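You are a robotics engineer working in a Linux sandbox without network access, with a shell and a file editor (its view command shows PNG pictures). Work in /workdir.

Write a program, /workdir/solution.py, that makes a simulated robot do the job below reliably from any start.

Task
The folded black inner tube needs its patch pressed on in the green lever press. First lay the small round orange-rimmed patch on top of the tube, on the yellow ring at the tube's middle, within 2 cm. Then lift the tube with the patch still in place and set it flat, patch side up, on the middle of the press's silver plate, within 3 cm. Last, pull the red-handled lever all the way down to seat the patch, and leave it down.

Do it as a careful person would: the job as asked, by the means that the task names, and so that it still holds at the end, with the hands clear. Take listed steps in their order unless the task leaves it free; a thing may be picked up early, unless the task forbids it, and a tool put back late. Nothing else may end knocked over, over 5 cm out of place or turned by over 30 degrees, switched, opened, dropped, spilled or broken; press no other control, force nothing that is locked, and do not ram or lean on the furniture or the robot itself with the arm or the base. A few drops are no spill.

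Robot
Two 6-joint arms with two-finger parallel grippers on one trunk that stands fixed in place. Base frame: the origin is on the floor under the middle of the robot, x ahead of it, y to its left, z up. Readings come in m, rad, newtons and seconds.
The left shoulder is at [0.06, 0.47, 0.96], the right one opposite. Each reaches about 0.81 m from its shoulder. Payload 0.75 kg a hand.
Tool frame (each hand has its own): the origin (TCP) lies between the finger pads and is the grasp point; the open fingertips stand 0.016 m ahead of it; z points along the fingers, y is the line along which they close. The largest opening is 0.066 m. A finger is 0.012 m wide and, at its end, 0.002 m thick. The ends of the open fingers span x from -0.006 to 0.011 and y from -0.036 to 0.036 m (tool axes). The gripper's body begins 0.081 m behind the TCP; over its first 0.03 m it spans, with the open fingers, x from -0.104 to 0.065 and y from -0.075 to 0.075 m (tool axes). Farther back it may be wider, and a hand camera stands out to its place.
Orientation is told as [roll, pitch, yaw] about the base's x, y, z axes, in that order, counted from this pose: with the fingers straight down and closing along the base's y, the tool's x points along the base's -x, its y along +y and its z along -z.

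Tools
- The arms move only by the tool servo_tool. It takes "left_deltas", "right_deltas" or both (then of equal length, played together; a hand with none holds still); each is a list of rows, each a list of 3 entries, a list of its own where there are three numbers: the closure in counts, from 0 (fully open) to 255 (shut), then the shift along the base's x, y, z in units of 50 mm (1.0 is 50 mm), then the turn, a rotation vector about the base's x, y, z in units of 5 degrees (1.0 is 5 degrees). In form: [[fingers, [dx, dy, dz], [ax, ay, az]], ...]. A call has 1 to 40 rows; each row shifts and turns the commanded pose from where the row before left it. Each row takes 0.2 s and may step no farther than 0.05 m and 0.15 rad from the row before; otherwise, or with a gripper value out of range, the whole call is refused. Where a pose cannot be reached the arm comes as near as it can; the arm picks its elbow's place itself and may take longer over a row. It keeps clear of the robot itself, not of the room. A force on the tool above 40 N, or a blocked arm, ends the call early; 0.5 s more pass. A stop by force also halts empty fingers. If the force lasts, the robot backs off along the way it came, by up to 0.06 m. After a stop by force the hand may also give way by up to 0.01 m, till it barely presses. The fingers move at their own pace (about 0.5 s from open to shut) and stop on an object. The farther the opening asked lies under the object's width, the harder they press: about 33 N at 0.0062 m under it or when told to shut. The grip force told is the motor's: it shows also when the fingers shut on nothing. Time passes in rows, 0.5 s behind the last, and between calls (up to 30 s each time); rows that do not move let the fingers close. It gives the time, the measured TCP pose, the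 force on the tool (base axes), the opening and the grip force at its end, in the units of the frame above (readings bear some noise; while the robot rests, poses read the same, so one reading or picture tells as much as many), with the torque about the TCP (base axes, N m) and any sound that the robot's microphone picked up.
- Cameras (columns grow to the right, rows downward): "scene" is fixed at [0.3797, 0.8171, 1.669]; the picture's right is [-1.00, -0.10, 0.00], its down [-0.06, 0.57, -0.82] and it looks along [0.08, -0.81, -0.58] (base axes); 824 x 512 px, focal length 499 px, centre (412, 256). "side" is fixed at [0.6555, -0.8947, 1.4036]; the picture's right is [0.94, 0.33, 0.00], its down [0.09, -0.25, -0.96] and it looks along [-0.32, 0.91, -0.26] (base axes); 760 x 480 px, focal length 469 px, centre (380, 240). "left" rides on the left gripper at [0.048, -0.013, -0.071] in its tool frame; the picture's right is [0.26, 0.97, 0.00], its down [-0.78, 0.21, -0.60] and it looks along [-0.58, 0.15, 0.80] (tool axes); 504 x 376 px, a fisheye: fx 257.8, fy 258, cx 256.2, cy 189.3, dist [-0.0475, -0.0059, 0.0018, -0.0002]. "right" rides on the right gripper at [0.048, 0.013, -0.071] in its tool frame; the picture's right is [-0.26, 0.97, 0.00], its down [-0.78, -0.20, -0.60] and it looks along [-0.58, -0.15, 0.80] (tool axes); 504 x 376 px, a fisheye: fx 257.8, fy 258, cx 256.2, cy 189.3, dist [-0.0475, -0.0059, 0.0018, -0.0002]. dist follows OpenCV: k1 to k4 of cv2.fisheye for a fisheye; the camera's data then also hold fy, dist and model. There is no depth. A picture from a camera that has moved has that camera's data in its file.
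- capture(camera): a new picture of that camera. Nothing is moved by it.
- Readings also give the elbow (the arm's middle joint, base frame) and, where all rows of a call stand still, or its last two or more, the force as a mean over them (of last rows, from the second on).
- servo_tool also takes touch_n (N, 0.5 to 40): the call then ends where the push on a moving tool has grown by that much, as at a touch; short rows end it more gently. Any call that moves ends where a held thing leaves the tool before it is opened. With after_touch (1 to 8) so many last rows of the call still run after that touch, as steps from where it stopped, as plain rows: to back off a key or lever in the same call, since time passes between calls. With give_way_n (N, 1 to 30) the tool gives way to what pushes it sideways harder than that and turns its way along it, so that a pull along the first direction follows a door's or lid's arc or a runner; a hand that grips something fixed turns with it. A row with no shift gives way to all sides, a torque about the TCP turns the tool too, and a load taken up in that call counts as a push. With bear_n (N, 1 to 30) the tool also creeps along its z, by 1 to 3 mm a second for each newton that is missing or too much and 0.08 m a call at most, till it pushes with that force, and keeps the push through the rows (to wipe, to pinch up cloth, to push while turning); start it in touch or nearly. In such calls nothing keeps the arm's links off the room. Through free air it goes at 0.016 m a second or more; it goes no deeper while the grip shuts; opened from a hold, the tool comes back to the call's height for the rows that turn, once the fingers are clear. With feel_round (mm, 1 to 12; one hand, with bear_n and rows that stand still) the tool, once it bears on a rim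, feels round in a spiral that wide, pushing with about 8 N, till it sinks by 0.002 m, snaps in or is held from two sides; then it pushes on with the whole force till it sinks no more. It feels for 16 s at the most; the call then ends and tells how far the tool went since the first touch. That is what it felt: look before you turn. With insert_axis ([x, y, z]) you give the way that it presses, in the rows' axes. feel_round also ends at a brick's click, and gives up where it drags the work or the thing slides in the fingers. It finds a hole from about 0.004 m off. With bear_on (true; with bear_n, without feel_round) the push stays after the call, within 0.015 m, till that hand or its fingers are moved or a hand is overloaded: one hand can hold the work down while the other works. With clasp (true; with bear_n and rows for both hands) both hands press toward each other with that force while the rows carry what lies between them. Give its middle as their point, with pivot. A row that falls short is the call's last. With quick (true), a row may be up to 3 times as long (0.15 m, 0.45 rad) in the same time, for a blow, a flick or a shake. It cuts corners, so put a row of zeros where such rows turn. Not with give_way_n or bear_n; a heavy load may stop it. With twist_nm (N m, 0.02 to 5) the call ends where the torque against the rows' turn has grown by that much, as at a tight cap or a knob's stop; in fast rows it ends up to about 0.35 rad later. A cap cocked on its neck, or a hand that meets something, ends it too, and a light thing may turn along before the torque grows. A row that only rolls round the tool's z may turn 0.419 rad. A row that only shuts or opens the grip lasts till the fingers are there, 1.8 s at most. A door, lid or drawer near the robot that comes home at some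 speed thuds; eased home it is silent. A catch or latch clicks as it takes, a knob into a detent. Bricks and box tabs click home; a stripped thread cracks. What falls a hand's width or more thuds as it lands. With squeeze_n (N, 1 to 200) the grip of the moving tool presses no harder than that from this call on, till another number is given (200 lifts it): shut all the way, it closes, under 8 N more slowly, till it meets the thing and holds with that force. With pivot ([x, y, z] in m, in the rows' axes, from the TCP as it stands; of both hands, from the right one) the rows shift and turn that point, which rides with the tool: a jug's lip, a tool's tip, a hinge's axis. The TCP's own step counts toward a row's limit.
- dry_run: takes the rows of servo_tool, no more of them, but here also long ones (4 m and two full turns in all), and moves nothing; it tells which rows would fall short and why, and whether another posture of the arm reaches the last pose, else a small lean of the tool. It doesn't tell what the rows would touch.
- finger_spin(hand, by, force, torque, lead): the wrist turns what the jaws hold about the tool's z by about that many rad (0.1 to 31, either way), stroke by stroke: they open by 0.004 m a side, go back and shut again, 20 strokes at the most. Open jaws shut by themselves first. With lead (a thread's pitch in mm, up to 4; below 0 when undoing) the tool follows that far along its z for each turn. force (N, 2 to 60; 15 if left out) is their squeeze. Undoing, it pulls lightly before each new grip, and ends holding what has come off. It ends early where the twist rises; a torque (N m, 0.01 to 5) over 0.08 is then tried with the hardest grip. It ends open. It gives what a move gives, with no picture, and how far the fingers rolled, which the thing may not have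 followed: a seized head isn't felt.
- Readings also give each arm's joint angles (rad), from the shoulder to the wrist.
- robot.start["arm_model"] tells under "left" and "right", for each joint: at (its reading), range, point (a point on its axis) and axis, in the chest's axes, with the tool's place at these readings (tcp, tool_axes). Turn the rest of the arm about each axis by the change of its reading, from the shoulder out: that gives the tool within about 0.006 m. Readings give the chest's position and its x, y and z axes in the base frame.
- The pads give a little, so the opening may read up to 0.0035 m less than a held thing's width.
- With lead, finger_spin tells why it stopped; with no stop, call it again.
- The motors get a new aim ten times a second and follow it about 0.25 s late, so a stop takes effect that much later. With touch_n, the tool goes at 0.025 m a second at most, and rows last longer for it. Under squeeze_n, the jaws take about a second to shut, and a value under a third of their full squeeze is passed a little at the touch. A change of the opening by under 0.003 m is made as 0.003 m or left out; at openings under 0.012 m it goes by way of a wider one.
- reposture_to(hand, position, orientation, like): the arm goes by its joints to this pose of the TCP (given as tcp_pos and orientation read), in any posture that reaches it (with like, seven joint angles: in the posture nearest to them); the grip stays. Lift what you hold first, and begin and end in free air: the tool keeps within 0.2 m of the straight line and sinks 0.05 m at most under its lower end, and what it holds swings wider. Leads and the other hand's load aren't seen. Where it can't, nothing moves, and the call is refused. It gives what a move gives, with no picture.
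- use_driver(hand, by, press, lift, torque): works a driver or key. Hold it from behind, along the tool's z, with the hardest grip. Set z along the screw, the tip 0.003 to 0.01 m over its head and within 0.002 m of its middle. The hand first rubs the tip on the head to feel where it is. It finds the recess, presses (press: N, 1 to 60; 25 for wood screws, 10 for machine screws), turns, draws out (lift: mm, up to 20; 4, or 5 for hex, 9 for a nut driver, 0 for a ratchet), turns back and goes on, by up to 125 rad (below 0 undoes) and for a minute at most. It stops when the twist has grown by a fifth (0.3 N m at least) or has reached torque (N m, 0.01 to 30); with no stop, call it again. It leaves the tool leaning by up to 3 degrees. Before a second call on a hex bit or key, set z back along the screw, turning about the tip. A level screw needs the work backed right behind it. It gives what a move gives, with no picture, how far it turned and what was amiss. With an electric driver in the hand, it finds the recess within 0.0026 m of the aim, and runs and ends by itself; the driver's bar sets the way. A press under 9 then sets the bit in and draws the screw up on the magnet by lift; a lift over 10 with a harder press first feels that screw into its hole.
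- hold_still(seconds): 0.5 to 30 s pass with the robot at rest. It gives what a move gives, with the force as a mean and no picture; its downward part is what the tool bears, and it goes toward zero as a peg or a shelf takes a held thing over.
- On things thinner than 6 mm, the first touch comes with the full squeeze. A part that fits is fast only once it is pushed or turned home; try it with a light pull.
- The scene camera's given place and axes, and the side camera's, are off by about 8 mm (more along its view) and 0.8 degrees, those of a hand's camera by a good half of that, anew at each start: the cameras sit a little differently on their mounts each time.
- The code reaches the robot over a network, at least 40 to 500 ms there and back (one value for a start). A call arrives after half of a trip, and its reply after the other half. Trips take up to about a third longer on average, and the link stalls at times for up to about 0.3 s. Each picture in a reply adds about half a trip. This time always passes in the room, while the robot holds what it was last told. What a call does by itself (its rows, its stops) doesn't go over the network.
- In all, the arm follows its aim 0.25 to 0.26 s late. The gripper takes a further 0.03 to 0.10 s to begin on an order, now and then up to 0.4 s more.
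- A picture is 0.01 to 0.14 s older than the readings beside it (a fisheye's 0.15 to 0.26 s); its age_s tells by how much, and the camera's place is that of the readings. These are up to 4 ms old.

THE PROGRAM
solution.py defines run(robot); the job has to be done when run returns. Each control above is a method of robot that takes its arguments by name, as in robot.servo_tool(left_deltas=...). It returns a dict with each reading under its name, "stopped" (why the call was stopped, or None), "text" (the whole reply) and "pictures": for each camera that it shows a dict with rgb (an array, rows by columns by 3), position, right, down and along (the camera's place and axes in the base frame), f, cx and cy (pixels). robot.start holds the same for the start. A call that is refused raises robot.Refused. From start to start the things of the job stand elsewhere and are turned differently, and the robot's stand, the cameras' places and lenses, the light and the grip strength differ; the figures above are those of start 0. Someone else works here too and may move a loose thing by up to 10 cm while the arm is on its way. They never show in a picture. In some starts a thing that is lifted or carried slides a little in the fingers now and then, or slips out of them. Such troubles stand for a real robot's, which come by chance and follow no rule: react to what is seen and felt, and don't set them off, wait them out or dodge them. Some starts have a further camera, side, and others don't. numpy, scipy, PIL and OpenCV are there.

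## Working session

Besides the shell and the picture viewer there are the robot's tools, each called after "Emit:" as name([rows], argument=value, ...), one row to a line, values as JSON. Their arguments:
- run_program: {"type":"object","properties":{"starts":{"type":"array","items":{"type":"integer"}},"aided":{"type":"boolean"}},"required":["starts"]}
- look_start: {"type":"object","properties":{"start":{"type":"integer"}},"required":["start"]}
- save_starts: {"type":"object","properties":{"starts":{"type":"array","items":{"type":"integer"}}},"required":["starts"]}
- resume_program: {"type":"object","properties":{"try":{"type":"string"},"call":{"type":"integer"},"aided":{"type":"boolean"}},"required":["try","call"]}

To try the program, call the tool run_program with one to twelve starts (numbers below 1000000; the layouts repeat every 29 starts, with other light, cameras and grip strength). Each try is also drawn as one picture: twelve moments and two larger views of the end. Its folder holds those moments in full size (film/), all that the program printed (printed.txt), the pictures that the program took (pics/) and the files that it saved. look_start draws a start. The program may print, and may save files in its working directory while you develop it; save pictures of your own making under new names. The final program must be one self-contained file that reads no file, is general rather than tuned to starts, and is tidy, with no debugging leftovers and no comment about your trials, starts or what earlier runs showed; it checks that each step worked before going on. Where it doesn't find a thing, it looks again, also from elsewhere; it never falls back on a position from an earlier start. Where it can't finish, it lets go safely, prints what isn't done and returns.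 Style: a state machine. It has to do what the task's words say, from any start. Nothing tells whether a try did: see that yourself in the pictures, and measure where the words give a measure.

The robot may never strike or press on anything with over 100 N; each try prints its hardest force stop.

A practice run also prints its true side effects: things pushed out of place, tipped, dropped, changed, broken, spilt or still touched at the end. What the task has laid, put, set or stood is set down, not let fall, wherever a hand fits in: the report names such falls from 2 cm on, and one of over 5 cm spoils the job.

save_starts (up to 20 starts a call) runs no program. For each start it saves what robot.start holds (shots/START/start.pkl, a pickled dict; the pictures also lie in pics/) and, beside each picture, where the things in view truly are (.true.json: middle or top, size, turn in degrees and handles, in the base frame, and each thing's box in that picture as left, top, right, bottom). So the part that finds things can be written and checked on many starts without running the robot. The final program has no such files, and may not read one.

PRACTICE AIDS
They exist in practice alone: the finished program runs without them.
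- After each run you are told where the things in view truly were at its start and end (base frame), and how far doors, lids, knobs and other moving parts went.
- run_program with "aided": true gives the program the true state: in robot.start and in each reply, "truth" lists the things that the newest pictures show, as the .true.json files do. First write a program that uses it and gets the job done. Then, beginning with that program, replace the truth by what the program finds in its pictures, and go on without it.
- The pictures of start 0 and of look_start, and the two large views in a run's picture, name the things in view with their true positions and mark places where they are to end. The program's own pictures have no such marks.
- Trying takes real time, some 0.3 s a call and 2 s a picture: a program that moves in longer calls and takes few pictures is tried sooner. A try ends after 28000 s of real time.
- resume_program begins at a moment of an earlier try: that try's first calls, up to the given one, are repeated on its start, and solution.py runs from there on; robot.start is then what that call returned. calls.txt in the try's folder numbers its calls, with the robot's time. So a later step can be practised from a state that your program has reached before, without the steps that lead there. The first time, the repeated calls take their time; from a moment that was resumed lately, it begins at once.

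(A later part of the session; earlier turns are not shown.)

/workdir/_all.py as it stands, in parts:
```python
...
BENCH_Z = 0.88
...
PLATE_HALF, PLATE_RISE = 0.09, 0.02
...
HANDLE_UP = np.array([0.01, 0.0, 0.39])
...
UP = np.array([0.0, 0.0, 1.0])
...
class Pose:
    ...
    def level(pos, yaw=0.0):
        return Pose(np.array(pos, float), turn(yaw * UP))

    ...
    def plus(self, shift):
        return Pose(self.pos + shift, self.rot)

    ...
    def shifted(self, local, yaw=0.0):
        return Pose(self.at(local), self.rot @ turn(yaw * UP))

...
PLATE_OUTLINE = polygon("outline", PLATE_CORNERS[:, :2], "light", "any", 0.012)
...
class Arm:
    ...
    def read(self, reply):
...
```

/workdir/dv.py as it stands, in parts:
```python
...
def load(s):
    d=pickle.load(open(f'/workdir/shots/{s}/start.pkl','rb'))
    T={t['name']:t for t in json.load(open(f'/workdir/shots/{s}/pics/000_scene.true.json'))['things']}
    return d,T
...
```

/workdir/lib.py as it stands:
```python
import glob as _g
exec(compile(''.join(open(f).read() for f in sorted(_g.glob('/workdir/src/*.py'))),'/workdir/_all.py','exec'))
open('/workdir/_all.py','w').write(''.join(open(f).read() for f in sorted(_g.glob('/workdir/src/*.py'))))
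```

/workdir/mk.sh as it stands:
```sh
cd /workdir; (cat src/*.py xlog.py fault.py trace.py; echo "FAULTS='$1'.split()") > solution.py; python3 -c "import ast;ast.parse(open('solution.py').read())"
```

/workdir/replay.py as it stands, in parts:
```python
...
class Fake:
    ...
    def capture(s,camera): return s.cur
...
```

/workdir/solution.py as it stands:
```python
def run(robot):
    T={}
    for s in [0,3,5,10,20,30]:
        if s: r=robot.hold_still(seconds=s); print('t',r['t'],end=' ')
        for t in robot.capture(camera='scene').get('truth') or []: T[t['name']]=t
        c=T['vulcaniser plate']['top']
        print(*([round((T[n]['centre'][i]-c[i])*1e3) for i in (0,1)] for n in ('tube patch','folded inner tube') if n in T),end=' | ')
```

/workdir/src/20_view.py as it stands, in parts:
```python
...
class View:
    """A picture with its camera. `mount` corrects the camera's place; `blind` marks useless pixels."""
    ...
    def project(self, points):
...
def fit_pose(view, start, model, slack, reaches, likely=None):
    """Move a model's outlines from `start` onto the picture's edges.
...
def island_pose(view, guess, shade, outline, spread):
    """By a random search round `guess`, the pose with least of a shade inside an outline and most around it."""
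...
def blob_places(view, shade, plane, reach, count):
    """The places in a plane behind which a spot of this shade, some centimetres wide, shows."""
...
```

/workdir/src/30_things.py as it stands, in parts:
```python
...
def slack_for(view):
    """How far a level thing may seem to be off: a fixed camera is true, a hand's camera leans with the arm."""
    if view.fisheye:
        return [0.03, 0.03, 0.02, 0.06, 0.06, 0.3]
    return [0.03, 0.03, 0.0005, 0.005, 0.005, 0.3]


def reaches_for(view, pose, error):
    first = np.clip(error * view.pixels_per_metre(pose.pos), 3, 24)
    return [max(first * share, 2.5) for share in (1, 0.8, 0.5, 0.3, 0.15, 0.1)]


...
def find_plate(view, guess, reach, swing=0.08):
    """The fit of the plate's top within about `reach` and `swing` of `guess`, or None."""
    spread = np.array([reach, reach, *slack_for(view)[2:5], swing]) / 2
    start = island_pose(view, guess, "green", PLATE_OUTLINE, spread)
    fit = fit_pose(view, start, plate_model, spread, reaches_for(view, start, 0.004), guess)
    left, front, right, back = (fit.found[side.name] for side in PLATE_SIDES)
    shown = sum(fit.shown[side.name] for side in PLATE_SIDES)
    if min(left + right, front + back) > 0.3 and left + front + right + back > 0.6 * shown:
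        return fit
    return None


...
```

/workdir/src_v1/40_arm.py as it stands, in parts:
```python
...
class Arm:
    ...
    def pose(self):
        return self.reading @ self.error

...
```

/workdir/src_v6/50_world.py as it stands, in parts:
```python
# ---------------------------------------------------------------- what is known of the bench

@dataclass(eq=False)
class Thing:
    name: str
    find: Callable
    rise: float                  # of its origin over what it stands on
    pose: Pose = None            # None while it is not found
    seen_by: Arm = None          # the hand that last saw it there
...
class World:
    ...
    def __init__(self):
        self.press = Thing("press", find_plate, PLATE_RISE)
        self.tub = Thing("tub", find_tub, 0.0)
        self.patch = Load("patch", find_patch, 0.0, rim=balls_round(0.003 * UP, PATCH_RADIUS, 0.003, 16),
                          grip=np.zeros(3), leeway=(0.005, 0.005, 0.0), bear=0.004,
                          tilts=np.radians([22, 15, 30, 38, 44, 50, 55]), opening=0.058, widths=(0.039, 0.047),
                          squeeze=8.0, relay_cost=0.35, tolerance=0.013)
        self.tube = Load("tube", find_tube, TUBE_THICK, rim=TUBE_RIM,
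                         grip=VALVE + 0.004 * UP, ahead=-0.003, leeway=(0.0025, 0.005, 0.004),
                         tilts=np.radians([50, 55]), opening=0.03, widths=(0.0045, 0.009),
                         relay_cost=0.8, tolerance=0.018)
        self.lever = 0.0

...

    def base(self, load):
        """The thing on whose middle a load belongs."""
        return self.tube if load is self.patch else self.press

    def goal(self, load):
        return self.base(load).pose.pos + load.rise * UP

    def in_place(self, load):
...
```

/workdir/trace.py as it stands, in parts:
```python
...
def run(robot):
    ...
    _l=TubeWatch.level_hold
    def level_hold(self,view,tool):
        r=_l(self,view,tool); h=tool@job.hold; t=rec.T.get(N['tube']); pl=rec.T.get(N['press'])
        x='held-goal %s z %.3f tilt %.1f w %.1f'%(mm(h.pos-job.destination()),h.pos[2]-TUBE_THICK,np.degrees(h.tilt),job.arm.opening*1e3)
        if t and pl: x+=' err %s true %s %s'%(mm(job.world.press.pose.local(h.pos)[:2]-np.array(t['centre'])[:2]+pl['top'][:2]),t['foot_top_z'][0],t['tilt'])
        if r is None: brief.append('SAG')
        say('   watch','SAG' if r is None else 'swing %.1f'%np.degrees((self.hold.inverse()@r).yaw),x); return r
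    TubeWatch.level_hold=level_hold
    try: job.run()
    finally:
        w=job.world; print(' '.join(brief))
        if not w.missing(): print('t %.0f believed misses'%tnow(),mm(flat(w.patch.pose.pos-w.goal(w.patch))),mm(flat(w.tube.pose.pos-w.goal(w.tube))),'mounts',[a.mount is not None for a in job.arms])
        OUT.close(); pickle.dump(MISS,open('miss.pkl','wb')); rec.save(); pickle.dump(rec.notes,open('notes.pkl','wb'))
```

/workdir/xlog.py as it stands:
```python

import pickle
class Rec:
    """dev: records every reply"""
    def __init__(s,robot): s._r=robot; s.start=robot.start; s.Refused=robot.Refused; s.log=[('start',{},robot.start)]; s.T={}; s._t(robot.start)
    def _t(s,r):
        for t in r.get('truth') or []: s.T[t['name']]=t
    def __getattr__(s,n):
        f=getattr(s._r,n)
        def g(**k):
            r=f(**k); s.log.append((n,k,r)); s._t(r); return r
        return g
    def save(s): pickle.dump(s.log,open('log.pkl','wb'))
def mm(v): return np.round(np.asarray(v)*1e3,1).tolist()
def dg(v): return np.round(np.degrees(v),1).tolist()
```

Emit:
resume_program(try="024_start1006", call=93, aided=true)

```text
start 1006: the program ran to its end; ended at 208 s after 11 calls; force stops 1, the hardest at 40 N; side effects: none; picture: runs/029_start1006/film.png
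truly, at the start (base frame, m): tube patch middle [0.452, -0.17, 0.881], turned -2.0 degrees; folded inner tube middle [0.561, -0.091, 0.897], turned 90.0 degrees; vulcaniser plate top [0.54, 0.2, 0.9], turned -90.0 degrees; tube vulcaniser clamp lever middle [0.609, 0.2, 1.116], turned to 0.0 degrees (shut 0.0, open 40.0); tube vulcaniser switch middle [0.386, 0.32, 0.83], turned to 0.0 degrees (shut 0.0, open 90.0)
truly, at the end (base frame, m): tube patch middle [0.547, 0.214, 0.909], turned 19.0 degrees; folded inner tube middle [0.542, 0.202, 0.917], turned 151.0 degrees; vulcaniser plate top [0.54, 0.2, 0.9], turned -90.0 degrees; tube vulcaniser clamp lever middle [0.58, 0.2, 1.009], turned to 37.9 degrees (shut 0.0, open 40.0); tube vulcaniser switch middle [0.386, 0.32, 0.83], turned to 0.0 degrees (shut 0.0, open 90.0)
truly, parts that move: tube vulcaniser clamp lever turns from 0 (shut) to 40 (open) degrees: 0 at the start, 0 to 38.1 on the way, 37.9 at the end; tube vulcaniser switch turns from 0 (shut) to 90 (open) degrees: 0 at the start, 0 to 0 on the way, 0 at the end
[5, 11] [2, 2] | t 139.8 [6, 11] [2, 2] | t 145.5 [6, 12] [2, 2] | t 156.3 [7, 14] [2, 2] | t 177.0 [7, 14] [2, 2] | t 207.7 [7, 14] [2, 2] |
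```

Emit:
resume_program(try="023_start59", call=104, aided=true)

```text
start 59: the program ran to its end; ended at 242 s after 11 calls; force stops 0; side effects: none; picture: runs/030_start59/film.png
truly, at the start (base frame, m): tube patch middle [0.597, -0.115, 0.881], turned -39.0 degrees; folded inner tube middle [0.568, 0.036, 0.897], turned 90.0 degrees; vulcaniser plate top [0.59, 0.25, 0.9], turned -90.0 degrees; tube vulcaniser clamp lever middle [0.659, 0.25, 1.116], turned to 0.0 degrees (shut 0.0, open 40.0); tube vulcaniser switch middle [0.436, 0.37, 0.83], turned to 0.0 degrees (shut 0.0, open 90.0)
truly, at the end (base frame, m): tube patch middle [0.572, 0.249, 0.909], turned 51.0 degrees; folded inner tube middle [0.578, 0.256, 0.917], turned 156.0 degrees; vulcaniser plate top [0.59, 0.25, 0.9], turned -90.0 degrees; tube vulcaniser clamp lever middle [0.63, 0.25, 1.009], turned to 38.2 degrees (shut 0.0, open 40.0); tube vulcaniser switch middle [0.436, 0.37, 0.83], turned to 0.0 degrees (shut 0.0, open 90.0)
truly, parts that move: tube vulcaniser clamp lever turns from 0 (shut) to 40 (open) degrees: 0 at the start, 0 to 38.2 on the way, 38.2 at the end; tube vulcaniser switch turns from 0 (shut) to 90 (open) degrees: 0 at the start, 0 to 0 on the way, 0 at the end
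[-12, -1] [-11, 6] | t 171.4 [-12, -1] [-11, 6] | t 177.6 [-13, -1] [-11, 6] | t 188.8 [-14, -1] [-11, 6] | t 210.0 [-16, -1] [-12, 6] | t 241.2 [-18, -1] [-12, 6] |
```

Emit:
resume_program(try="015_start25", call=100, aided=true)

```text
start 25: the program ran to its end; ended at 240 s after 11 calls; force stops 0; side effects: none; picture: runs/031_start25/film.png
truly, at the start (base frame, m): tube patch middle [0.519, -0.124, 0.881], turned 133.0 degrees; folded inner tube middle [0.605, -0.022, 0.897], turned 90.0 degrees; vulcaniser plate top [0.59, 0.25, 0.9], turned -90.0 degrees; tube vulcaniser clamp lever middle [0.659, 0.25, 1.116], turned to 0.0 degrees (shut 0.0, open 40.0); tube vulcaniser switch middle [0.436, 0.37, 0.83], turned to 0.0 degrees (shut 0.0, open 90.0)
truly, at the end (base frame, m): tube patch middle [0.594, 0.269, 0.909], turned 172.0 degrees; folded inner tube middle [0.587, 0.251, 0.917], turned 150.0 degrees; vulcaniser plate top [0.59, 0.25, 0.9], turned -90.0 degrees; tube vulcaniser clamp lever middle [0.63, 0.25, 1.009], turned to 38.0 degrees (shut 0.0, open 40.0); tube vulcaniser switch middle [0.436, 0.37, 0.83], turned to 0.0 degrees (shut 0.0, open 90.0)
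truly, parts that move: tube vulcaniser clamp lever turns from 0 (shut) to 40 (open) degrees: 0 at the start, 0 to 38.2 on the way, 38 at the end; tube vulcaniser switch turns from 0 (shut) to 90 (open) degrees: 0 at the start, 0 to 0 on the way, 0 at the end
[-4, 8] [-4, 0] | t 169.8 [-3, 9] [-4, 0] | t 175.9 [-3, 10] [-4, 0] | t 187.0 [-1, 12] [-4, 0] | t 208.1 [1, 15] [-4, 1] | t 239.1 [4, 19] [-3, 1] |
```

```bash
cd /workdir && python3 - <<'E'
def sub(p,*pairs):
    s=open(p).read()
    for a,b in pairs:
        assert s.count(a)==1,(p,a,s.count(a))
        s=s.replace(a,b)
    open(p,'w').write(s)
sub('src/50_world.py',
('''# ---------------------------------------------------------------- what is known of the bench

''','''# ---------------------------------------------------------------- what is known of the bench

# The pad comes down aslant and can squeeze the patch forward until its own back edge rests on the tube.
# With the tube this far forward of the plate's middle, that leaves the patch no room to creep off the ring.
TUBE_SEAT = np.array([-0.014, 0.0, 0.0])


'''),
('''    def base(self, load):
        """The thing on whose middle a load belongs."""
        return self.tube if load is self.patch else self.press

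    def goal(self, load):
        return self.base(load).pose.pos + load.rise * UP
''','''    def goal(self, load):
        return self.tube.pose.pos if load is self.patch else self.press.pose.at(TUBE_SEAT) + load.rise * UP
'''),
('relay_cost=0.8, tolerance=0.018','relay_cost=0.8, tolerance=0.01'))
sub('trace.py',('''    try: job.run()
''','''    def creep():
        out=[]
        for s in (0,6,12):
            if s: rec.hold_still(seconds=s)
            rec.capture(camera='scene'); T=rec.T; c=T['vulcaniser plate']['top']
            out.append(' '.join('%d,%d'%tuple(round((T[n]['centre'][i]-c[i])*1e3) for i in (0,1)) for n in ('tube patch','folded inner tube')))
        print('CREEP',' | '.join(out))
    _g=Job.pull_lever
    def pull_lever(self):
        T=rec.T
        if T: c=T['vulcaniser plate']['top']; brief.append('[%s]'%' '.join('%d,%d'%tuple(round((T[n]['centre'][i]-c[i])*1e3) for i in (0,1)) for n in ('tube patch','folded inner tube')))
        return _g(self)
    Job.pull_lever=pull_lever
    try:
        job.run()
        if rec.T: creep()
'''),("print(' '.join(brief))","print(' '.join(b for b in brief if b not in 'survey inspect lift carry set_down grip_lever pull_lever check_lever finish'.split()))"))
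E
grep -n "\.base(" src/*.py; python3 t_plan.py 0 10 16 18 19 21 23 | cut -c1-250 | sed 's/.*| //'; sh mk.sh ""
```

```text
l  c0.28 tilt 50 az -23>21 st 0.78>0.65 gap 76>29 OFF 66 n3 gap 24
l  c0.45 tilt 50 az -22>21 st 0.95>0.65 gap 70>29 OFF 67 n3 gap 23
l  c0.32 tilt 50 az -14>38 st 0.75>0.63 gap 147>27 OFF 75 n3 gap 21
l  c0.89 tilt 50 az -12>43 st 0.76>0.76 gap 44>27 OFF 77 n3 gap 20
l  c0.63 tilt 50 az -13>43 st 0.74>0.76 gap 54>27 OFF 76 n3 gap 21
l  c0.35 tilt 50 az -11>43 st 0.83>0.76 gap 33>26 OFF 78 n3 gap 19
l  c0.46 tilt 50 az -10>38 st 0.85>0.62 gap 25>25 OFF 79 n3 gap 14
```

Emit:
run_program(starts=[1007,59,25,18,1003,1006], aided=true)

```text
start 1007: the program ran to its end; ended at 237 s after 125 calls; force stops 1, the hardest at 40 N; side effects: none; picture: runs/032_start1007/film.png
truly, at the start (base frame, m): tube patch middle [0.628, -0.097, 0.881], turned -82.0 degrees; folded inner tube middle [0.64, 0.098, 0.897], turned 90.0 degrees; vulcaniser plate top [0.64, 0.3, 0.9], turned -90.0 degrees; tube vulcaniser clamp lever middle [0.709, 0.3, 1.116], turned to 0.0 degrees (shut 0.0, open 40.0); tube vulcaniser switch middle [0.486, 0.42, 0.83], turned to 0.0 degrees (shut 0.0, open 90.0)
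truly, at the end (base frame, m): tube patch middle [0.63, 0.307, 0.909], turned 25.0 degrees; folded inner tube middle [0.632, 0.305, 0.917], turned 146.0 degrees; vulcaniser plate top [0.64, 0.3, 0.9], turned -90.0 degrees; tube vulcaniser clamp lever middle [0.68, 0.3, 1.009], turned to 38.1 degrees (shut 0.0, open 40.0); tube vulcaniser switch middle [0.486, 0.42, 0.83], turned to 0.0 degrees (shut 0.0, open 90.0)
truly, parts that move: tube vulcaniser clamp lever turns from 0 (shut) to 40 (open) degrees: 0 at the start, 0 to 38.2 on the way, 38.1 at the end; tube vulcaniser switch turns from 0 (shut) to 90 (open) degrees: 0 at the start, 0 to 0 on the way, 0 at the end
Done: the patch is on the tube, the tube is on the plate and the lever is down.
CREEP -10,7 -8,5 | -10,7 -8,5 | -10,7 -8,5
search_press pick(patch r 38 R) withdraw(42) pick(patch l 44) withdraw(42) pick(tube l 50) withdraw(6) [-10,7 -8,5] release_lever(39) H37.1
t 236 believed misses 2.8 8.2 mounts [True, True]

start 59: the program ran to its end; ended at 176 s after 100 calls; force stops 1, the hardest at 40 N; side effects: none; picture: runs/032_start59/film.png
truly, at the start (base frame, m): tube patch middle [0.597, -0.115, 0.881], turned -39.0 degrees; folded inner tube middle [0.568, 0.036, 0.897], turned 90.0 degrees; vulcaniser plate top [0.59, 0.25, 0.9], turned -90.0 degrees; tube vulcaniser clamp lever middle [0.659, 0.25, 1.116], turned to 0.0 degrees (shut 0.0, open 40.0); tube vulcaniser switch middle [0.436, 0.37, 0.83], turned to 0.0 degrees (shut 0.0, open 90.0)
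truly, at the end (base frame, m): tube patch middle [0.568, 0.254, 0.909], turned 17.0 degrees; folded inner tube middle [0.571, 0.255, 0.917], turned 150.0 degrees; vulcaniser plate top [0.59, 0.25, 0.9], turned -90.0 degrees; tube vulcaniser clamp lever middle [0.63, 0.25, 1.008], turned to 38.2 degrees (shut 0.0, open 40.0); tube vulcaniser switch middle [0.436, 0.37, 0.83], turned to 0.0 degrees (shut 0.0, open 90.0)
truly, parts that move: tube vulcaniser clamp lever turns from 0 (shut) to 40 (open) degrees: 0 at the start, 0 to 38.3 on the way, 38.2 at the end; tube vulcaniser switch turns from 0 (shut) to 90 (open) degrees: 0 at the start, 0 to 0 on the way, 0 at the end
Done: the patch is on the tube, the tube is on the plate and the lever is down.
CREEP -22,4 -19,5 | -22,4 -19,5 | -22,4 -19,5
pick(patch r 50) withdraw(58) pick(patch r 50) withdraw(43) pick(tube l 50) withdraw(6) [-22,4 -18,5] release_lever(39) H39.4
t 176 believed misses 3.3 6.0 mounts [True, True]

start 25: the program ran to its end; ended at 199 s after 118 calls; force stops 0; side effects: none; picture: runs/032_start25/film.png
truly, at the start (base frame, m): tube patch middle [0.519, -0.124, 0.881], turned 133.0 degrees; folded inner tube middle [0.605, -0.022, 0.897], turned 90.0 degrees; vulcaniser plate top [0.59, 0.25, 0.9], turned -90.0 degrees; tube vulcaniser clamp lever middle [0.659, 0.25, 1.116], turned to 0.0 degrees (shut 0.0, open 40.0); tube vulcaniser switch middle [0.436, 0.37, 0.83], turned to 0.0 degrees (shut 0.0, open 90.0)
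truly, at the end (base frame, m): tube patch middle [0.568, 0.25, 0.909], turned 85.0 degrees; folded inner tube middle [0.57, 0.247, 0.917], turned 121.0 degrees; vulcaniser plate top [0.59, 0.25, 0.9], turned -90.0 degrees; tube vulcaniser clamp lever middle [0.63, 0.25, 1.008], turned to 38.2 degrees (shut 0.0, open 40.0); tube vulcaniser switch middle [0.436, 0.37, 0.83], turned to 0.0 degrees (shut 0.0, open 90.0)
truly, parts that move: tube vulcaniser clamp lever turns from 0 (shut) to 40 (open) degrees: 0 at the start, 0 to 38.3 on the way, 38.2 at the end; tube vulcaniser switch turns from 0 (shut) to 90 (open) degrees: 0 at the start, 0 to 0 on the way, 0 at the end
Done: the patch is on the tube, the tube is on the plate and the lever is down.
CREEP -20,0 -19,-3 | -21,0 -20,-3 | -22,0 -20,-3
pick(patch r 44) STOP recover withdraw(33) pick(patch r 44) withdraw(42) pick(tube l 50) withdraw(6) [-20,0 -20,-3] release_lever(38) H38.8
t 198 believed misses 3.0 5.0 mounts [True, True]

start 18: the program ran to its end; ended at 201 s after 111 calls; force stops 1, the hardest at 40 N; side effects: none; picture: runs/032_start18/film.png
truly, at the start (base frame, m): tube patch middle [0.617, -0.097, 0.881], turned -171.0 degrees; folded inner tube middle [0.599, 0.109, 0.897], turned 90.0 degrees; vulcaniser plate top [0.64, 0.3, 0.9], turned -90.0 degrees; tube vulcaniser clamp lever middle [0.709, 0.3, 1.116], turned to 0.0 degrees (shut 0.0, open 40.0); tube vulcaniser switch middle [0.486, 0.42, 0.83], turned to 0.0 degrees (shut 0.0, open 90.0)
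truly, at the end (base frame, m): tube patch middle [0.622, 0.301, 0.909], turned -114.0 degrees; folded inner tube middle [0.622, 0.299, 0.917], turned 146.0 degrees; vulcaniser plate top [0.64, 0.3, 0.9], turned -90.0 degrees; tube vulcaniser clamp lever middle [0.68, 0.3, 1.009], turned to 38.2 degrees (shut 0.0, open 40.0); tube vulcaniser switch middle [0.486, 0.42, 0.83], turned to 0.0 degrees (shut 0.0, open 90.0)
truly, parts that move: tube vulcaniser clamp lever turns from 0 (shut) to 40 (open) degrees: 0 at the start, 0 to 38.3 on the way, 38.2 at the end; tube vulcaniser switch turns from 0 (shut) to 90 (open) degrees: 0 at the start, 0 to 0 on the way, 0 at the end
Done: the patch is on the tube, the tube is on the plate and the lever is down.
CREEP -18,1 -18,-1 | -18,1 -18,-1 | -18,1 -18,-1
pick(patch r 38 R) withdraw(42) pick(patch l 44) withdraw(43) pick(tube l 50) SAG withdraw(6) [-18,1 -18,-1] release_lever(38) H37.7
t 200 believed misses 2.6 2.8 mounts [True, True]

start 1003: the program ran to its end; ended at 183 s after 94 calls; force stops 0; side effects: none; picture: runs/032_start1003/film.png
truly, at the start (base frame, m): tube patch middle [0.611, -0.113, 0.881], turned -23.0 degrees; folded inner tube middle [0.491, -0.007, 0.897], turned 90.0 degrees; vulcaniser plate top [0.54, 0.2, 0.9], turned -90.0 degrees; tube vulcaniser clamp lever middle [0.609, 0.2, 1.116], turned to 0.0 degrees (shut 0.0, open 40.0); tube vulcaniser switch middle [0.386, 0.32, 0.83], turned to 0.0 degrees (shut 0.0, open 90.0)
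truly, at the end (base frame, m): tube patch middle [0.52, 0.2, 0.909], turned 48.0 degrees; folded inner tube middle [0.524, 0.201, 0.917], turned 148.0 degrees; vulcaniser plate top [0.54, 0.2, 0.9], turned -90.0 degrees; tube vulcaniser clamp lever middle [0.58, 0.2, 1.009], turned to 38.2 degrees (shut 0.0, open 40.0); tube vulcaniser switch middle [0.386, 0.32, 0.83], turned to 0.0 degrees (shut 0.0, open 90.0)
truly, parts that move: tube vulcaniser clamp lever turns from 0 (shut) to 40 (open) degrees: 0 at the start, 0 to 38.3 on the way, 38.2 at the end; tube vulcaniser switch turns from 0 (shut) to 90 (open) degrees: 0 at the start, 0 to 0 on the way, 0 at the end
Done: the patch is on the tube, the tube is on the plate and the lever is down.
CREEP -19,0 -16,1 | -20,0 -16,1 | -20,0 -16,1
search_bench pick(patch r 38) withdraw(42) pick(tube l 50) withdraw(6) [-19,0 -16,1] release_lever(38) H37.1
t 182 believed misses 2.9 0.9 mounts [True, True]

start 1006: the program ran to its end; ended at 147 s after 92 calls; force stops 1, the hardest at 40 N; side effects: none; picture: runs/032_start1006/film.png
truly, at the start (base frame, m): tube patch middle [0.452, -0.17, 0.881], turned -2.0 degrees; folded inner tube middle [0.561, -0.091, 0.897], turned 90.0 degrees; vulcaniser plate top [0.54, 0.2, 0.9], turned -90.0 degrees; tube vulcaniser clamp lever middle [0.609, 0.2, 1.116], turned to 0.0 degrees (shut 0.0, open 40.0); tube vulcaniser switch middle [0.386, 0.32, 0.83], turned to 0.0 degrees (shut 0.0, open 90.0)
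truly, at the end (base frame, m): tube patch middle [0.529, 0.202, 0.909], turned 36.0 degrees; folded inner tube middle [0.529, 0.198, 0.917], turned 134.0 degrees; vulcaniser plate top [0.54, 0.2, 0.9], turned -90.0 degrees; tube vulcaniser clamp lever middle [0.58, 0.2, 1.009], turned to 38.1 degrees (shut 0.0, open 40.0); tube vulcaniser switch middle [0.386, 0.32, 0.83], turned to 0.0 degrees (shut 0.0, open 90.0)
truly, parts that move: tube vulcaniser clamp lever turns from 0 (shut) to 40 (open) degrees: 0 at the start, 0 to 38.2 on the way, 38.1 at the end; tube vulcaniser switch turns from 0 (shut) to 90 (open) degrees: 0 at the start, 0 to 0 on the way, 0 at the end
Done: the patch is on the tube, the tube is on the plate and the lever is down.
CREEP -11,2 -11,-2 | -11,2 -11,-2 | -11,2 -11,-2
pick(patch r 30) withdraw(42) pick(tube l 50) withdraw(6) [-11,2 -11,-2] release_lever(38) H38.8
t 147 believed misses 2.8 3.6 mounts [True, True]
```

```bash
cd /workdir && cat > t_fp.py <<'E'
from lib import *
import pickle,sys
from PIL import Image
for run in sys.argv[1:]:
    L=pickle.load(open('runs/%s/log.pkl'%run,'rb')); print(run,list(L[0][2]['pictures']),[(n,k) for n,k,r in L[1:4] if n=='capture'])
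    for n,k,r in L[1:3]:
        if n!='capture': continue
        v=View(r['pictures'][k['camera']]); T={t['name']:t for t in r['truth']}; print(k,T['vulcaniser plate']['top'],v.camera.pos)
        area = Pose.level([0.55, 0.1, BENCH_Z + PLATE_RISE]); red=blob_places(v, "red", area.plus(HANDLE_UP[2] * UP), 0.45, 5)
        for g,reach in [(area.shifted(p - [HANDLE_UP[0], 0, 0]), 0.04) for p in red] + [(area, 0.3)]:
            spread = np.array([reach, reach, *slack_for(v)[2:5], .6]) / 2
            s=island_pose(v,g,'green',PLATE_OUTLINE,spread); f=fit_pose(v,s,plate_model,spread,reaches_for(v,s,.004),g)
            print(' guess',g.pos.round(3),'fit',f.pose.pos.round(3),round(np.degrees(f.pose.yaw)),{a:round(float(b),2) for a,b in f.found.items()})
        uv=v.project(np.array(T['vulcaniser plate']['top'])).astype(int); im=v.rgb[max(uv[1]-170,0):uv[1]+150,max(uv[0]-150,0):uv[0]+170].astype(np.uint8)
        Image.fromarray(cv2.resize(im,None,fx=2,fy=2)).save('view/z_%s.png'%run[-4:])
E
python3 t_fp.py 032_start1007 032_start1003; head -12 runs/032_start1003/trace.txt; python3 -c "
from PIL import Image
a,b=[Image.open('/workdir/view/z_%s.png'%s) for s in (1007,1003)]
c=Image.new('RGB',(a.width+b.width,max(a.height,b.height))); c.paste(a,(0,0)); c.paste(b,(a.width,0)); c.save('/workdir/view/z.png')"
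```

```text
032_start1007 ['scene', 'right', 'left', 'side'] [('capture', {'camera': 'scene'}), ('capture', {'camera': 'side'})]
{'camera': 'scene'} [0.64, 0.3, 0.9] [ 0.486  -0.611   1.9447]
 guess [0.642 0.326 0.9  ] fit [0.641 0.313 0.9  ] -1 {'outline': 0.92, 'left': 0.3, 'front': 0.0, 'right': 0.2, 'back': 0.4}
 guess [0.55 0.1  0.9 ] fit [ 0.694 -0.022  0.9  ] 3 {'outline': 0.37, 'left': 0.05, 'front': 0.3, 'right': 0.95, 'back': 0.15}
{'camera': 'side'} [0.64, 0.3, 0.9] [ 1.2144 -0.6295  1.3503]
 guess [0.782 0.078 0.9  ] fit [0.82  0.095 0.9  ] 30 {'outline': 0.27, 'left': 0.25, 'front': 0.1, 'right': 0.15, 'back': 0.4}
 guess [ 0.862 -0.046  0.9  ] fit [0.825 0.021 0.9  ] 0 {'outline': 0.13, 'left': 0.25, 'front': 0.25, 'right': 0.0, 'back': 0.55}
 guess [ 0.342 -0.35   0.9  ] fit [ 0.327 -0.361  0.9  ] 0 {'outline': 0.27, 'left': 0.2, 'front': 0.1, 'right': 0.1, 'back': 0.85}
 guess [0.538 0.014 0.9  ] fit [ 0.586 -0.057  0.9  ] 1 {'outline': 0.38, 'left': 0.2, 'front': 0.0, 'right': 0.6, 'back': 0.1}
 guess [0.326 0.01  0.9  ] fit [0.328 0.024 0.9  ] 0 {'outline': 0.28, 'left': 0.25, 'front': 0.0, 'right': 0.45, 'back': 0.8}
 guess [0.55 0.1  0.9 ] fit [0.715 0.062 0.9  ] 0 {'outline': 0.5, 'left': 0.3, 'front': 0.9, 'right': 0.45, 'back': 0.1}
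032_start1003 ['scene', 'right', 'left', 'side'] [('capture', {'camera': 'scene'}), ('capture', {'camera': 'side'})]
{'camera': 'scene'} [0.54, 0.2, 0.9] [ 0.4337 -0.7634  1.7333]
 guess [0.514 0.258 0.9  ] fit [0.484 0.208 0.9  ] 0 {'outline': 0.5, 'left': 0.0, 'front': 0.95, 'right': 0.35, 'back': 0.0}
 guess [0.55 0.1  0.9 ] fit [ 0.668 -0.126  0.9  ] 1 {'outline': 0.32, 'left': 0.1, 'front': 0.3, 'right': 1.0, 'back': 0.15}
{'camera': 'side'} [0.54, 0.2, 0.9] [ 0.7482 -1.2074  1.4466]
 guess [0.514 0.266 0.9  ] fit [0.535 0.231 0.9  ] 0 {'outline': 0.42, 'left': 0.95, 'front': 0.15, 'right': 0.0, 'back': 0.7}
 guess [ 0.586 -0.046  0.9  ] fit [ 0.631 -0.043  0.9  ] 5 {'outline': 0.37, 'left': 0.8, 'front': 0.0, 'right': 0.0, 'back': 0.35}
 guess [0.558 0.078 0.9  ] fit [0.52  0.073 0.9  ] -14 {'outline': 0.22, 'left': 0.0, 'front': 0.35, 'right': 0.3, 'back': 0.2}
 guess [0.55 0.1  0.9 ] fit [0.535 0.181 0.9  ] 0 {'outline': 0.73, 'left': 1.0, 'front': 0.2, 'right': 0.95, 'back': 1.0}
  0   0.0 SURVEY 
  2   0.0    saw tube err [4.3, 4.3]
  2   0.0    no patch 
  2   0.0 SEARCH_BENCH 
  4   7.7    no press 
  4   7.7    saw tube err [11.3, 16.1] cam [2.0, 0.0, 3.0]
  4   7.7    saw patch err [4.6, 12.4] cam [-1.0, 0.0, 1.0]
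  4   7.7 PICK patch right tilt 38 az 17 cost 0.05 
  7  13.5    saw patch err [6.6, 17.9] cam [-0.0, 0.0, -2.0] tip [-23.1, -2.0, 40.4] roll -0.8
  9  15.9    saw patch err [6.8, 17.9] cam [0.0, -0.0, -0.0] tip [-13.3, 0.2, 22.1] roll -0.2
 11  18.1    saw patch err [7.1, 17.7] cam [-0.0, -0.0, 0.0] tip [-6.7, 0.5, 8.5] roll -0.1
 13  20.3    saw patch err [7.4, 17.9] cam [-0.0, -0.0, 0.0] tip [0.3, 1.2, 0.6] roll 0.2
```

View /workdir/view/z.png

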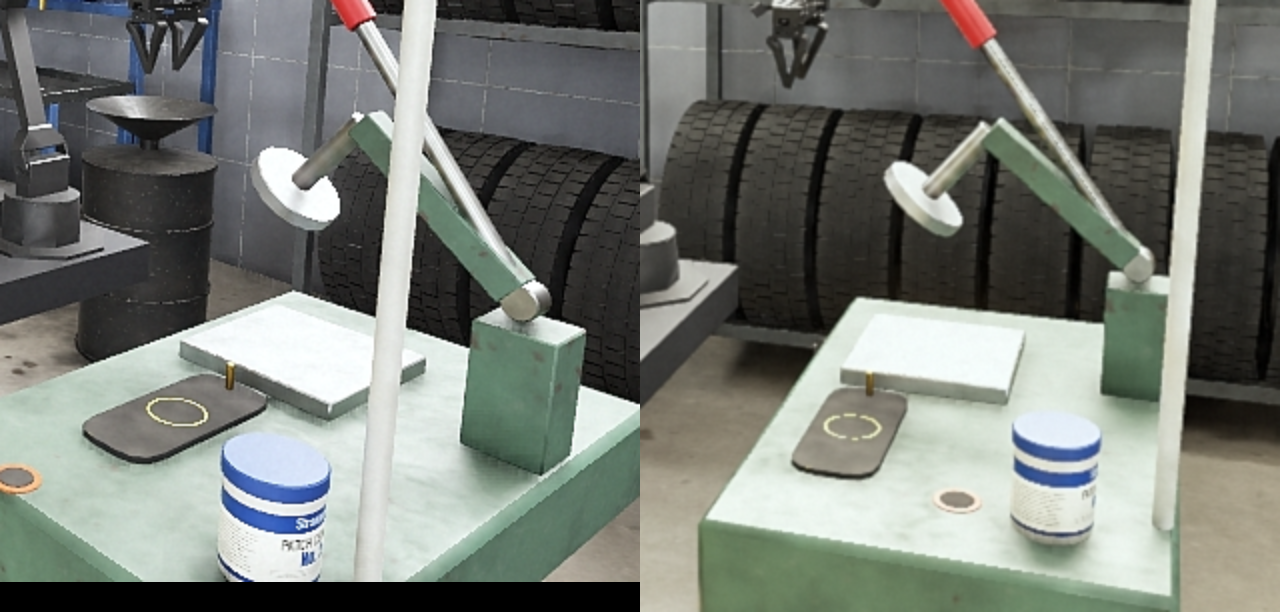

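```bash
cd /workdir && cat t_scene.py | head -30; python3 - <<'E'
p='src/30_things.py'; s=open(p).read()
a='''    if min(left + right, front + back) > 0.3 and left + front + right + back > 0.6 * shown:
        return fit
    return None
'''
b='''    by_colour = min(left + right, front + back) > 0.3 and left + front + right + back > 0.6 * shown
    by_shape = not view.fisheye and fit.found["outline"] > 0.85          # for a bench bleached by the light
    return fit if by_colour or by_shape else None
'''
assert a in s; open(p,'w').write(s.replace(a,b))
E
timeout 560 python3 t_scene.py 2>&1 | tail -15 | cut -c1-200
```

```text
from lib import *
from dv import load
import sys,time,glob
S=[int(a) for a in sys.argv[1:]] or sorted(int(p.split('/')[1]) for p in glob.glob('shots/*'))
for cam in('scene','side'):
  miss={'press':[],'tube':[],'patch':[]}; E={'press':[],'tube':[],'patch':[]}; t0=time.time()
  for s in S:
    d,T=load(s)
    if cam not in d['pictures']: continue
    v=View(d['pictures'][cam]); PL=np.array(T['vulcaniser plate']['top'])
    pr=find_press(v)
    ref=pr or Pose.level(PL)
    tu=find_tube(v,ref.shifted([.06,-.25,-.01],np.pi/2),.25); pa=find_patch(v,ref.shifted([.06,-.25,-.02]),.25); tu=tu and tu.pose; pa=pa and pa.pose
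    for k,p,t,y in(('press',pr,PL,0),('tube',tu,T['folded inner tube']['centre'],np.pi/2),('patch',pa,T['tube patch']['centre'],None)):
        if p is None: miss[k].append(s); continue
        e=p.pos[:2]-np.array(t)[:2]; rel=e-(pr.pos[:2]-PL[:2]) if pr else e*0; dy=0 if y is None else np.degrees(wrap(p.yaw-y)); E[k].append([flat(e)*1e3,flat(rel)*1e3,abs(dy)])
        if flat(rel)>.015 or flat(e)>.045 or abs(dy)>5: print('  BAD',cam,s,k,np.round(e*1e3),np.round(rel*1e3),round(dy))
  print(cam,'miss',miss,'time',round((time.time()-t0)/len(S),2))
  for k in E: print('  ',k,'median',np.round(np.median(E[k],0),1),'max',np.round(np.max(E[k],0),1))
scene miss {'press': [], 'tube': [2, 135], 'patch': [35, 103]} time 0.64
   press median [15.9  0.   0.4] max [42.2  0.   1.9]
   tube median [14.8  2.9  0.4] max [34.7  9.   2. ]
   patch median [14.1  4.7  0. ] max [31.2 14.4  0. ]
side miss {'press': [14, 39, 101, 114, 118, 119], 'tube': [10, 15, 39], 'patch': [1, 9, 14, 39, 127, 135]} time 0.77
   press median [14.6  0.   0.4] max [44.7  0.   2.1]
   tube median [12.4  3.1  0.2] max [42.5 12.6  1.5]
   patch median [11.8  5.4  0. ] max [39.5 14.8  0. ]
```

```bash
cd /workdir && ls && wc -l src/*.py && cat mk.sh && awk 'length>120' src/*.py | head
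```

```text
_all.py
a1.py
a2.py
a3.py
calib.py
d1.py
d2.py
d3.py
d4.py
d5.py
d6.py
d7.py
dbg.py
dv.py
e1.py
e2.py
e3.py
e4.py
e5.py
e6.py
explib.py
fault.py
final.py
final_v1.py
g1.py
h1.py
handle.pkl
j.pkl
j1.py
lib.py
lk.py
lk2.py
lk3.py
marker_dev.py
mk.sh
mont.py
nv.py
pics
rep.py
replay.py
ring0.pkl
ring1.pkl
runs
shape.pkl
sheet.py
shots
solution.py
src
src_v1
src_v2
src_v3
src_v4
src_v5
src_v6
start0
summ.py
t_c2.py
t_close.py
t_creep.py
t_dist.py
t_fp.py
t_gw.py
t_h3.py
t_handle.py
t_handle2.py
t_held.py
t_ih2.py
t_inhand.py
t_joint.py
t_joint2.py
t_kf.py
t_lev2.py
t_lev3.py
t_lever.py
t_p3.py
t_plan.py
t_plan2.py
t_plan3.py
t_plate.py
t_po.py
t_pred.py
t_ring.py
t_scene.py
t_shape.py
t_shape2.py
t_shape3.py
t_slip.py
t_tub.py
t_wr.py
trace.py
view
xlog.py
  128 src/10_head.py
  275 src/20_view.py
  222 src/30_things.py
  192 src/40_arm.py
   66 src/45_clear.py
  152 src/50_world.py
  195 src/60_plan.py
  415 src/70_job.py
 1645 total
cd /workdir; (cat src/*.py xlog.py fault.py trace.py; echo "FAULTS='$1'.split()") > solution.py; python3 -c "import ast;ast.parse(open('solution.py').read())"
```

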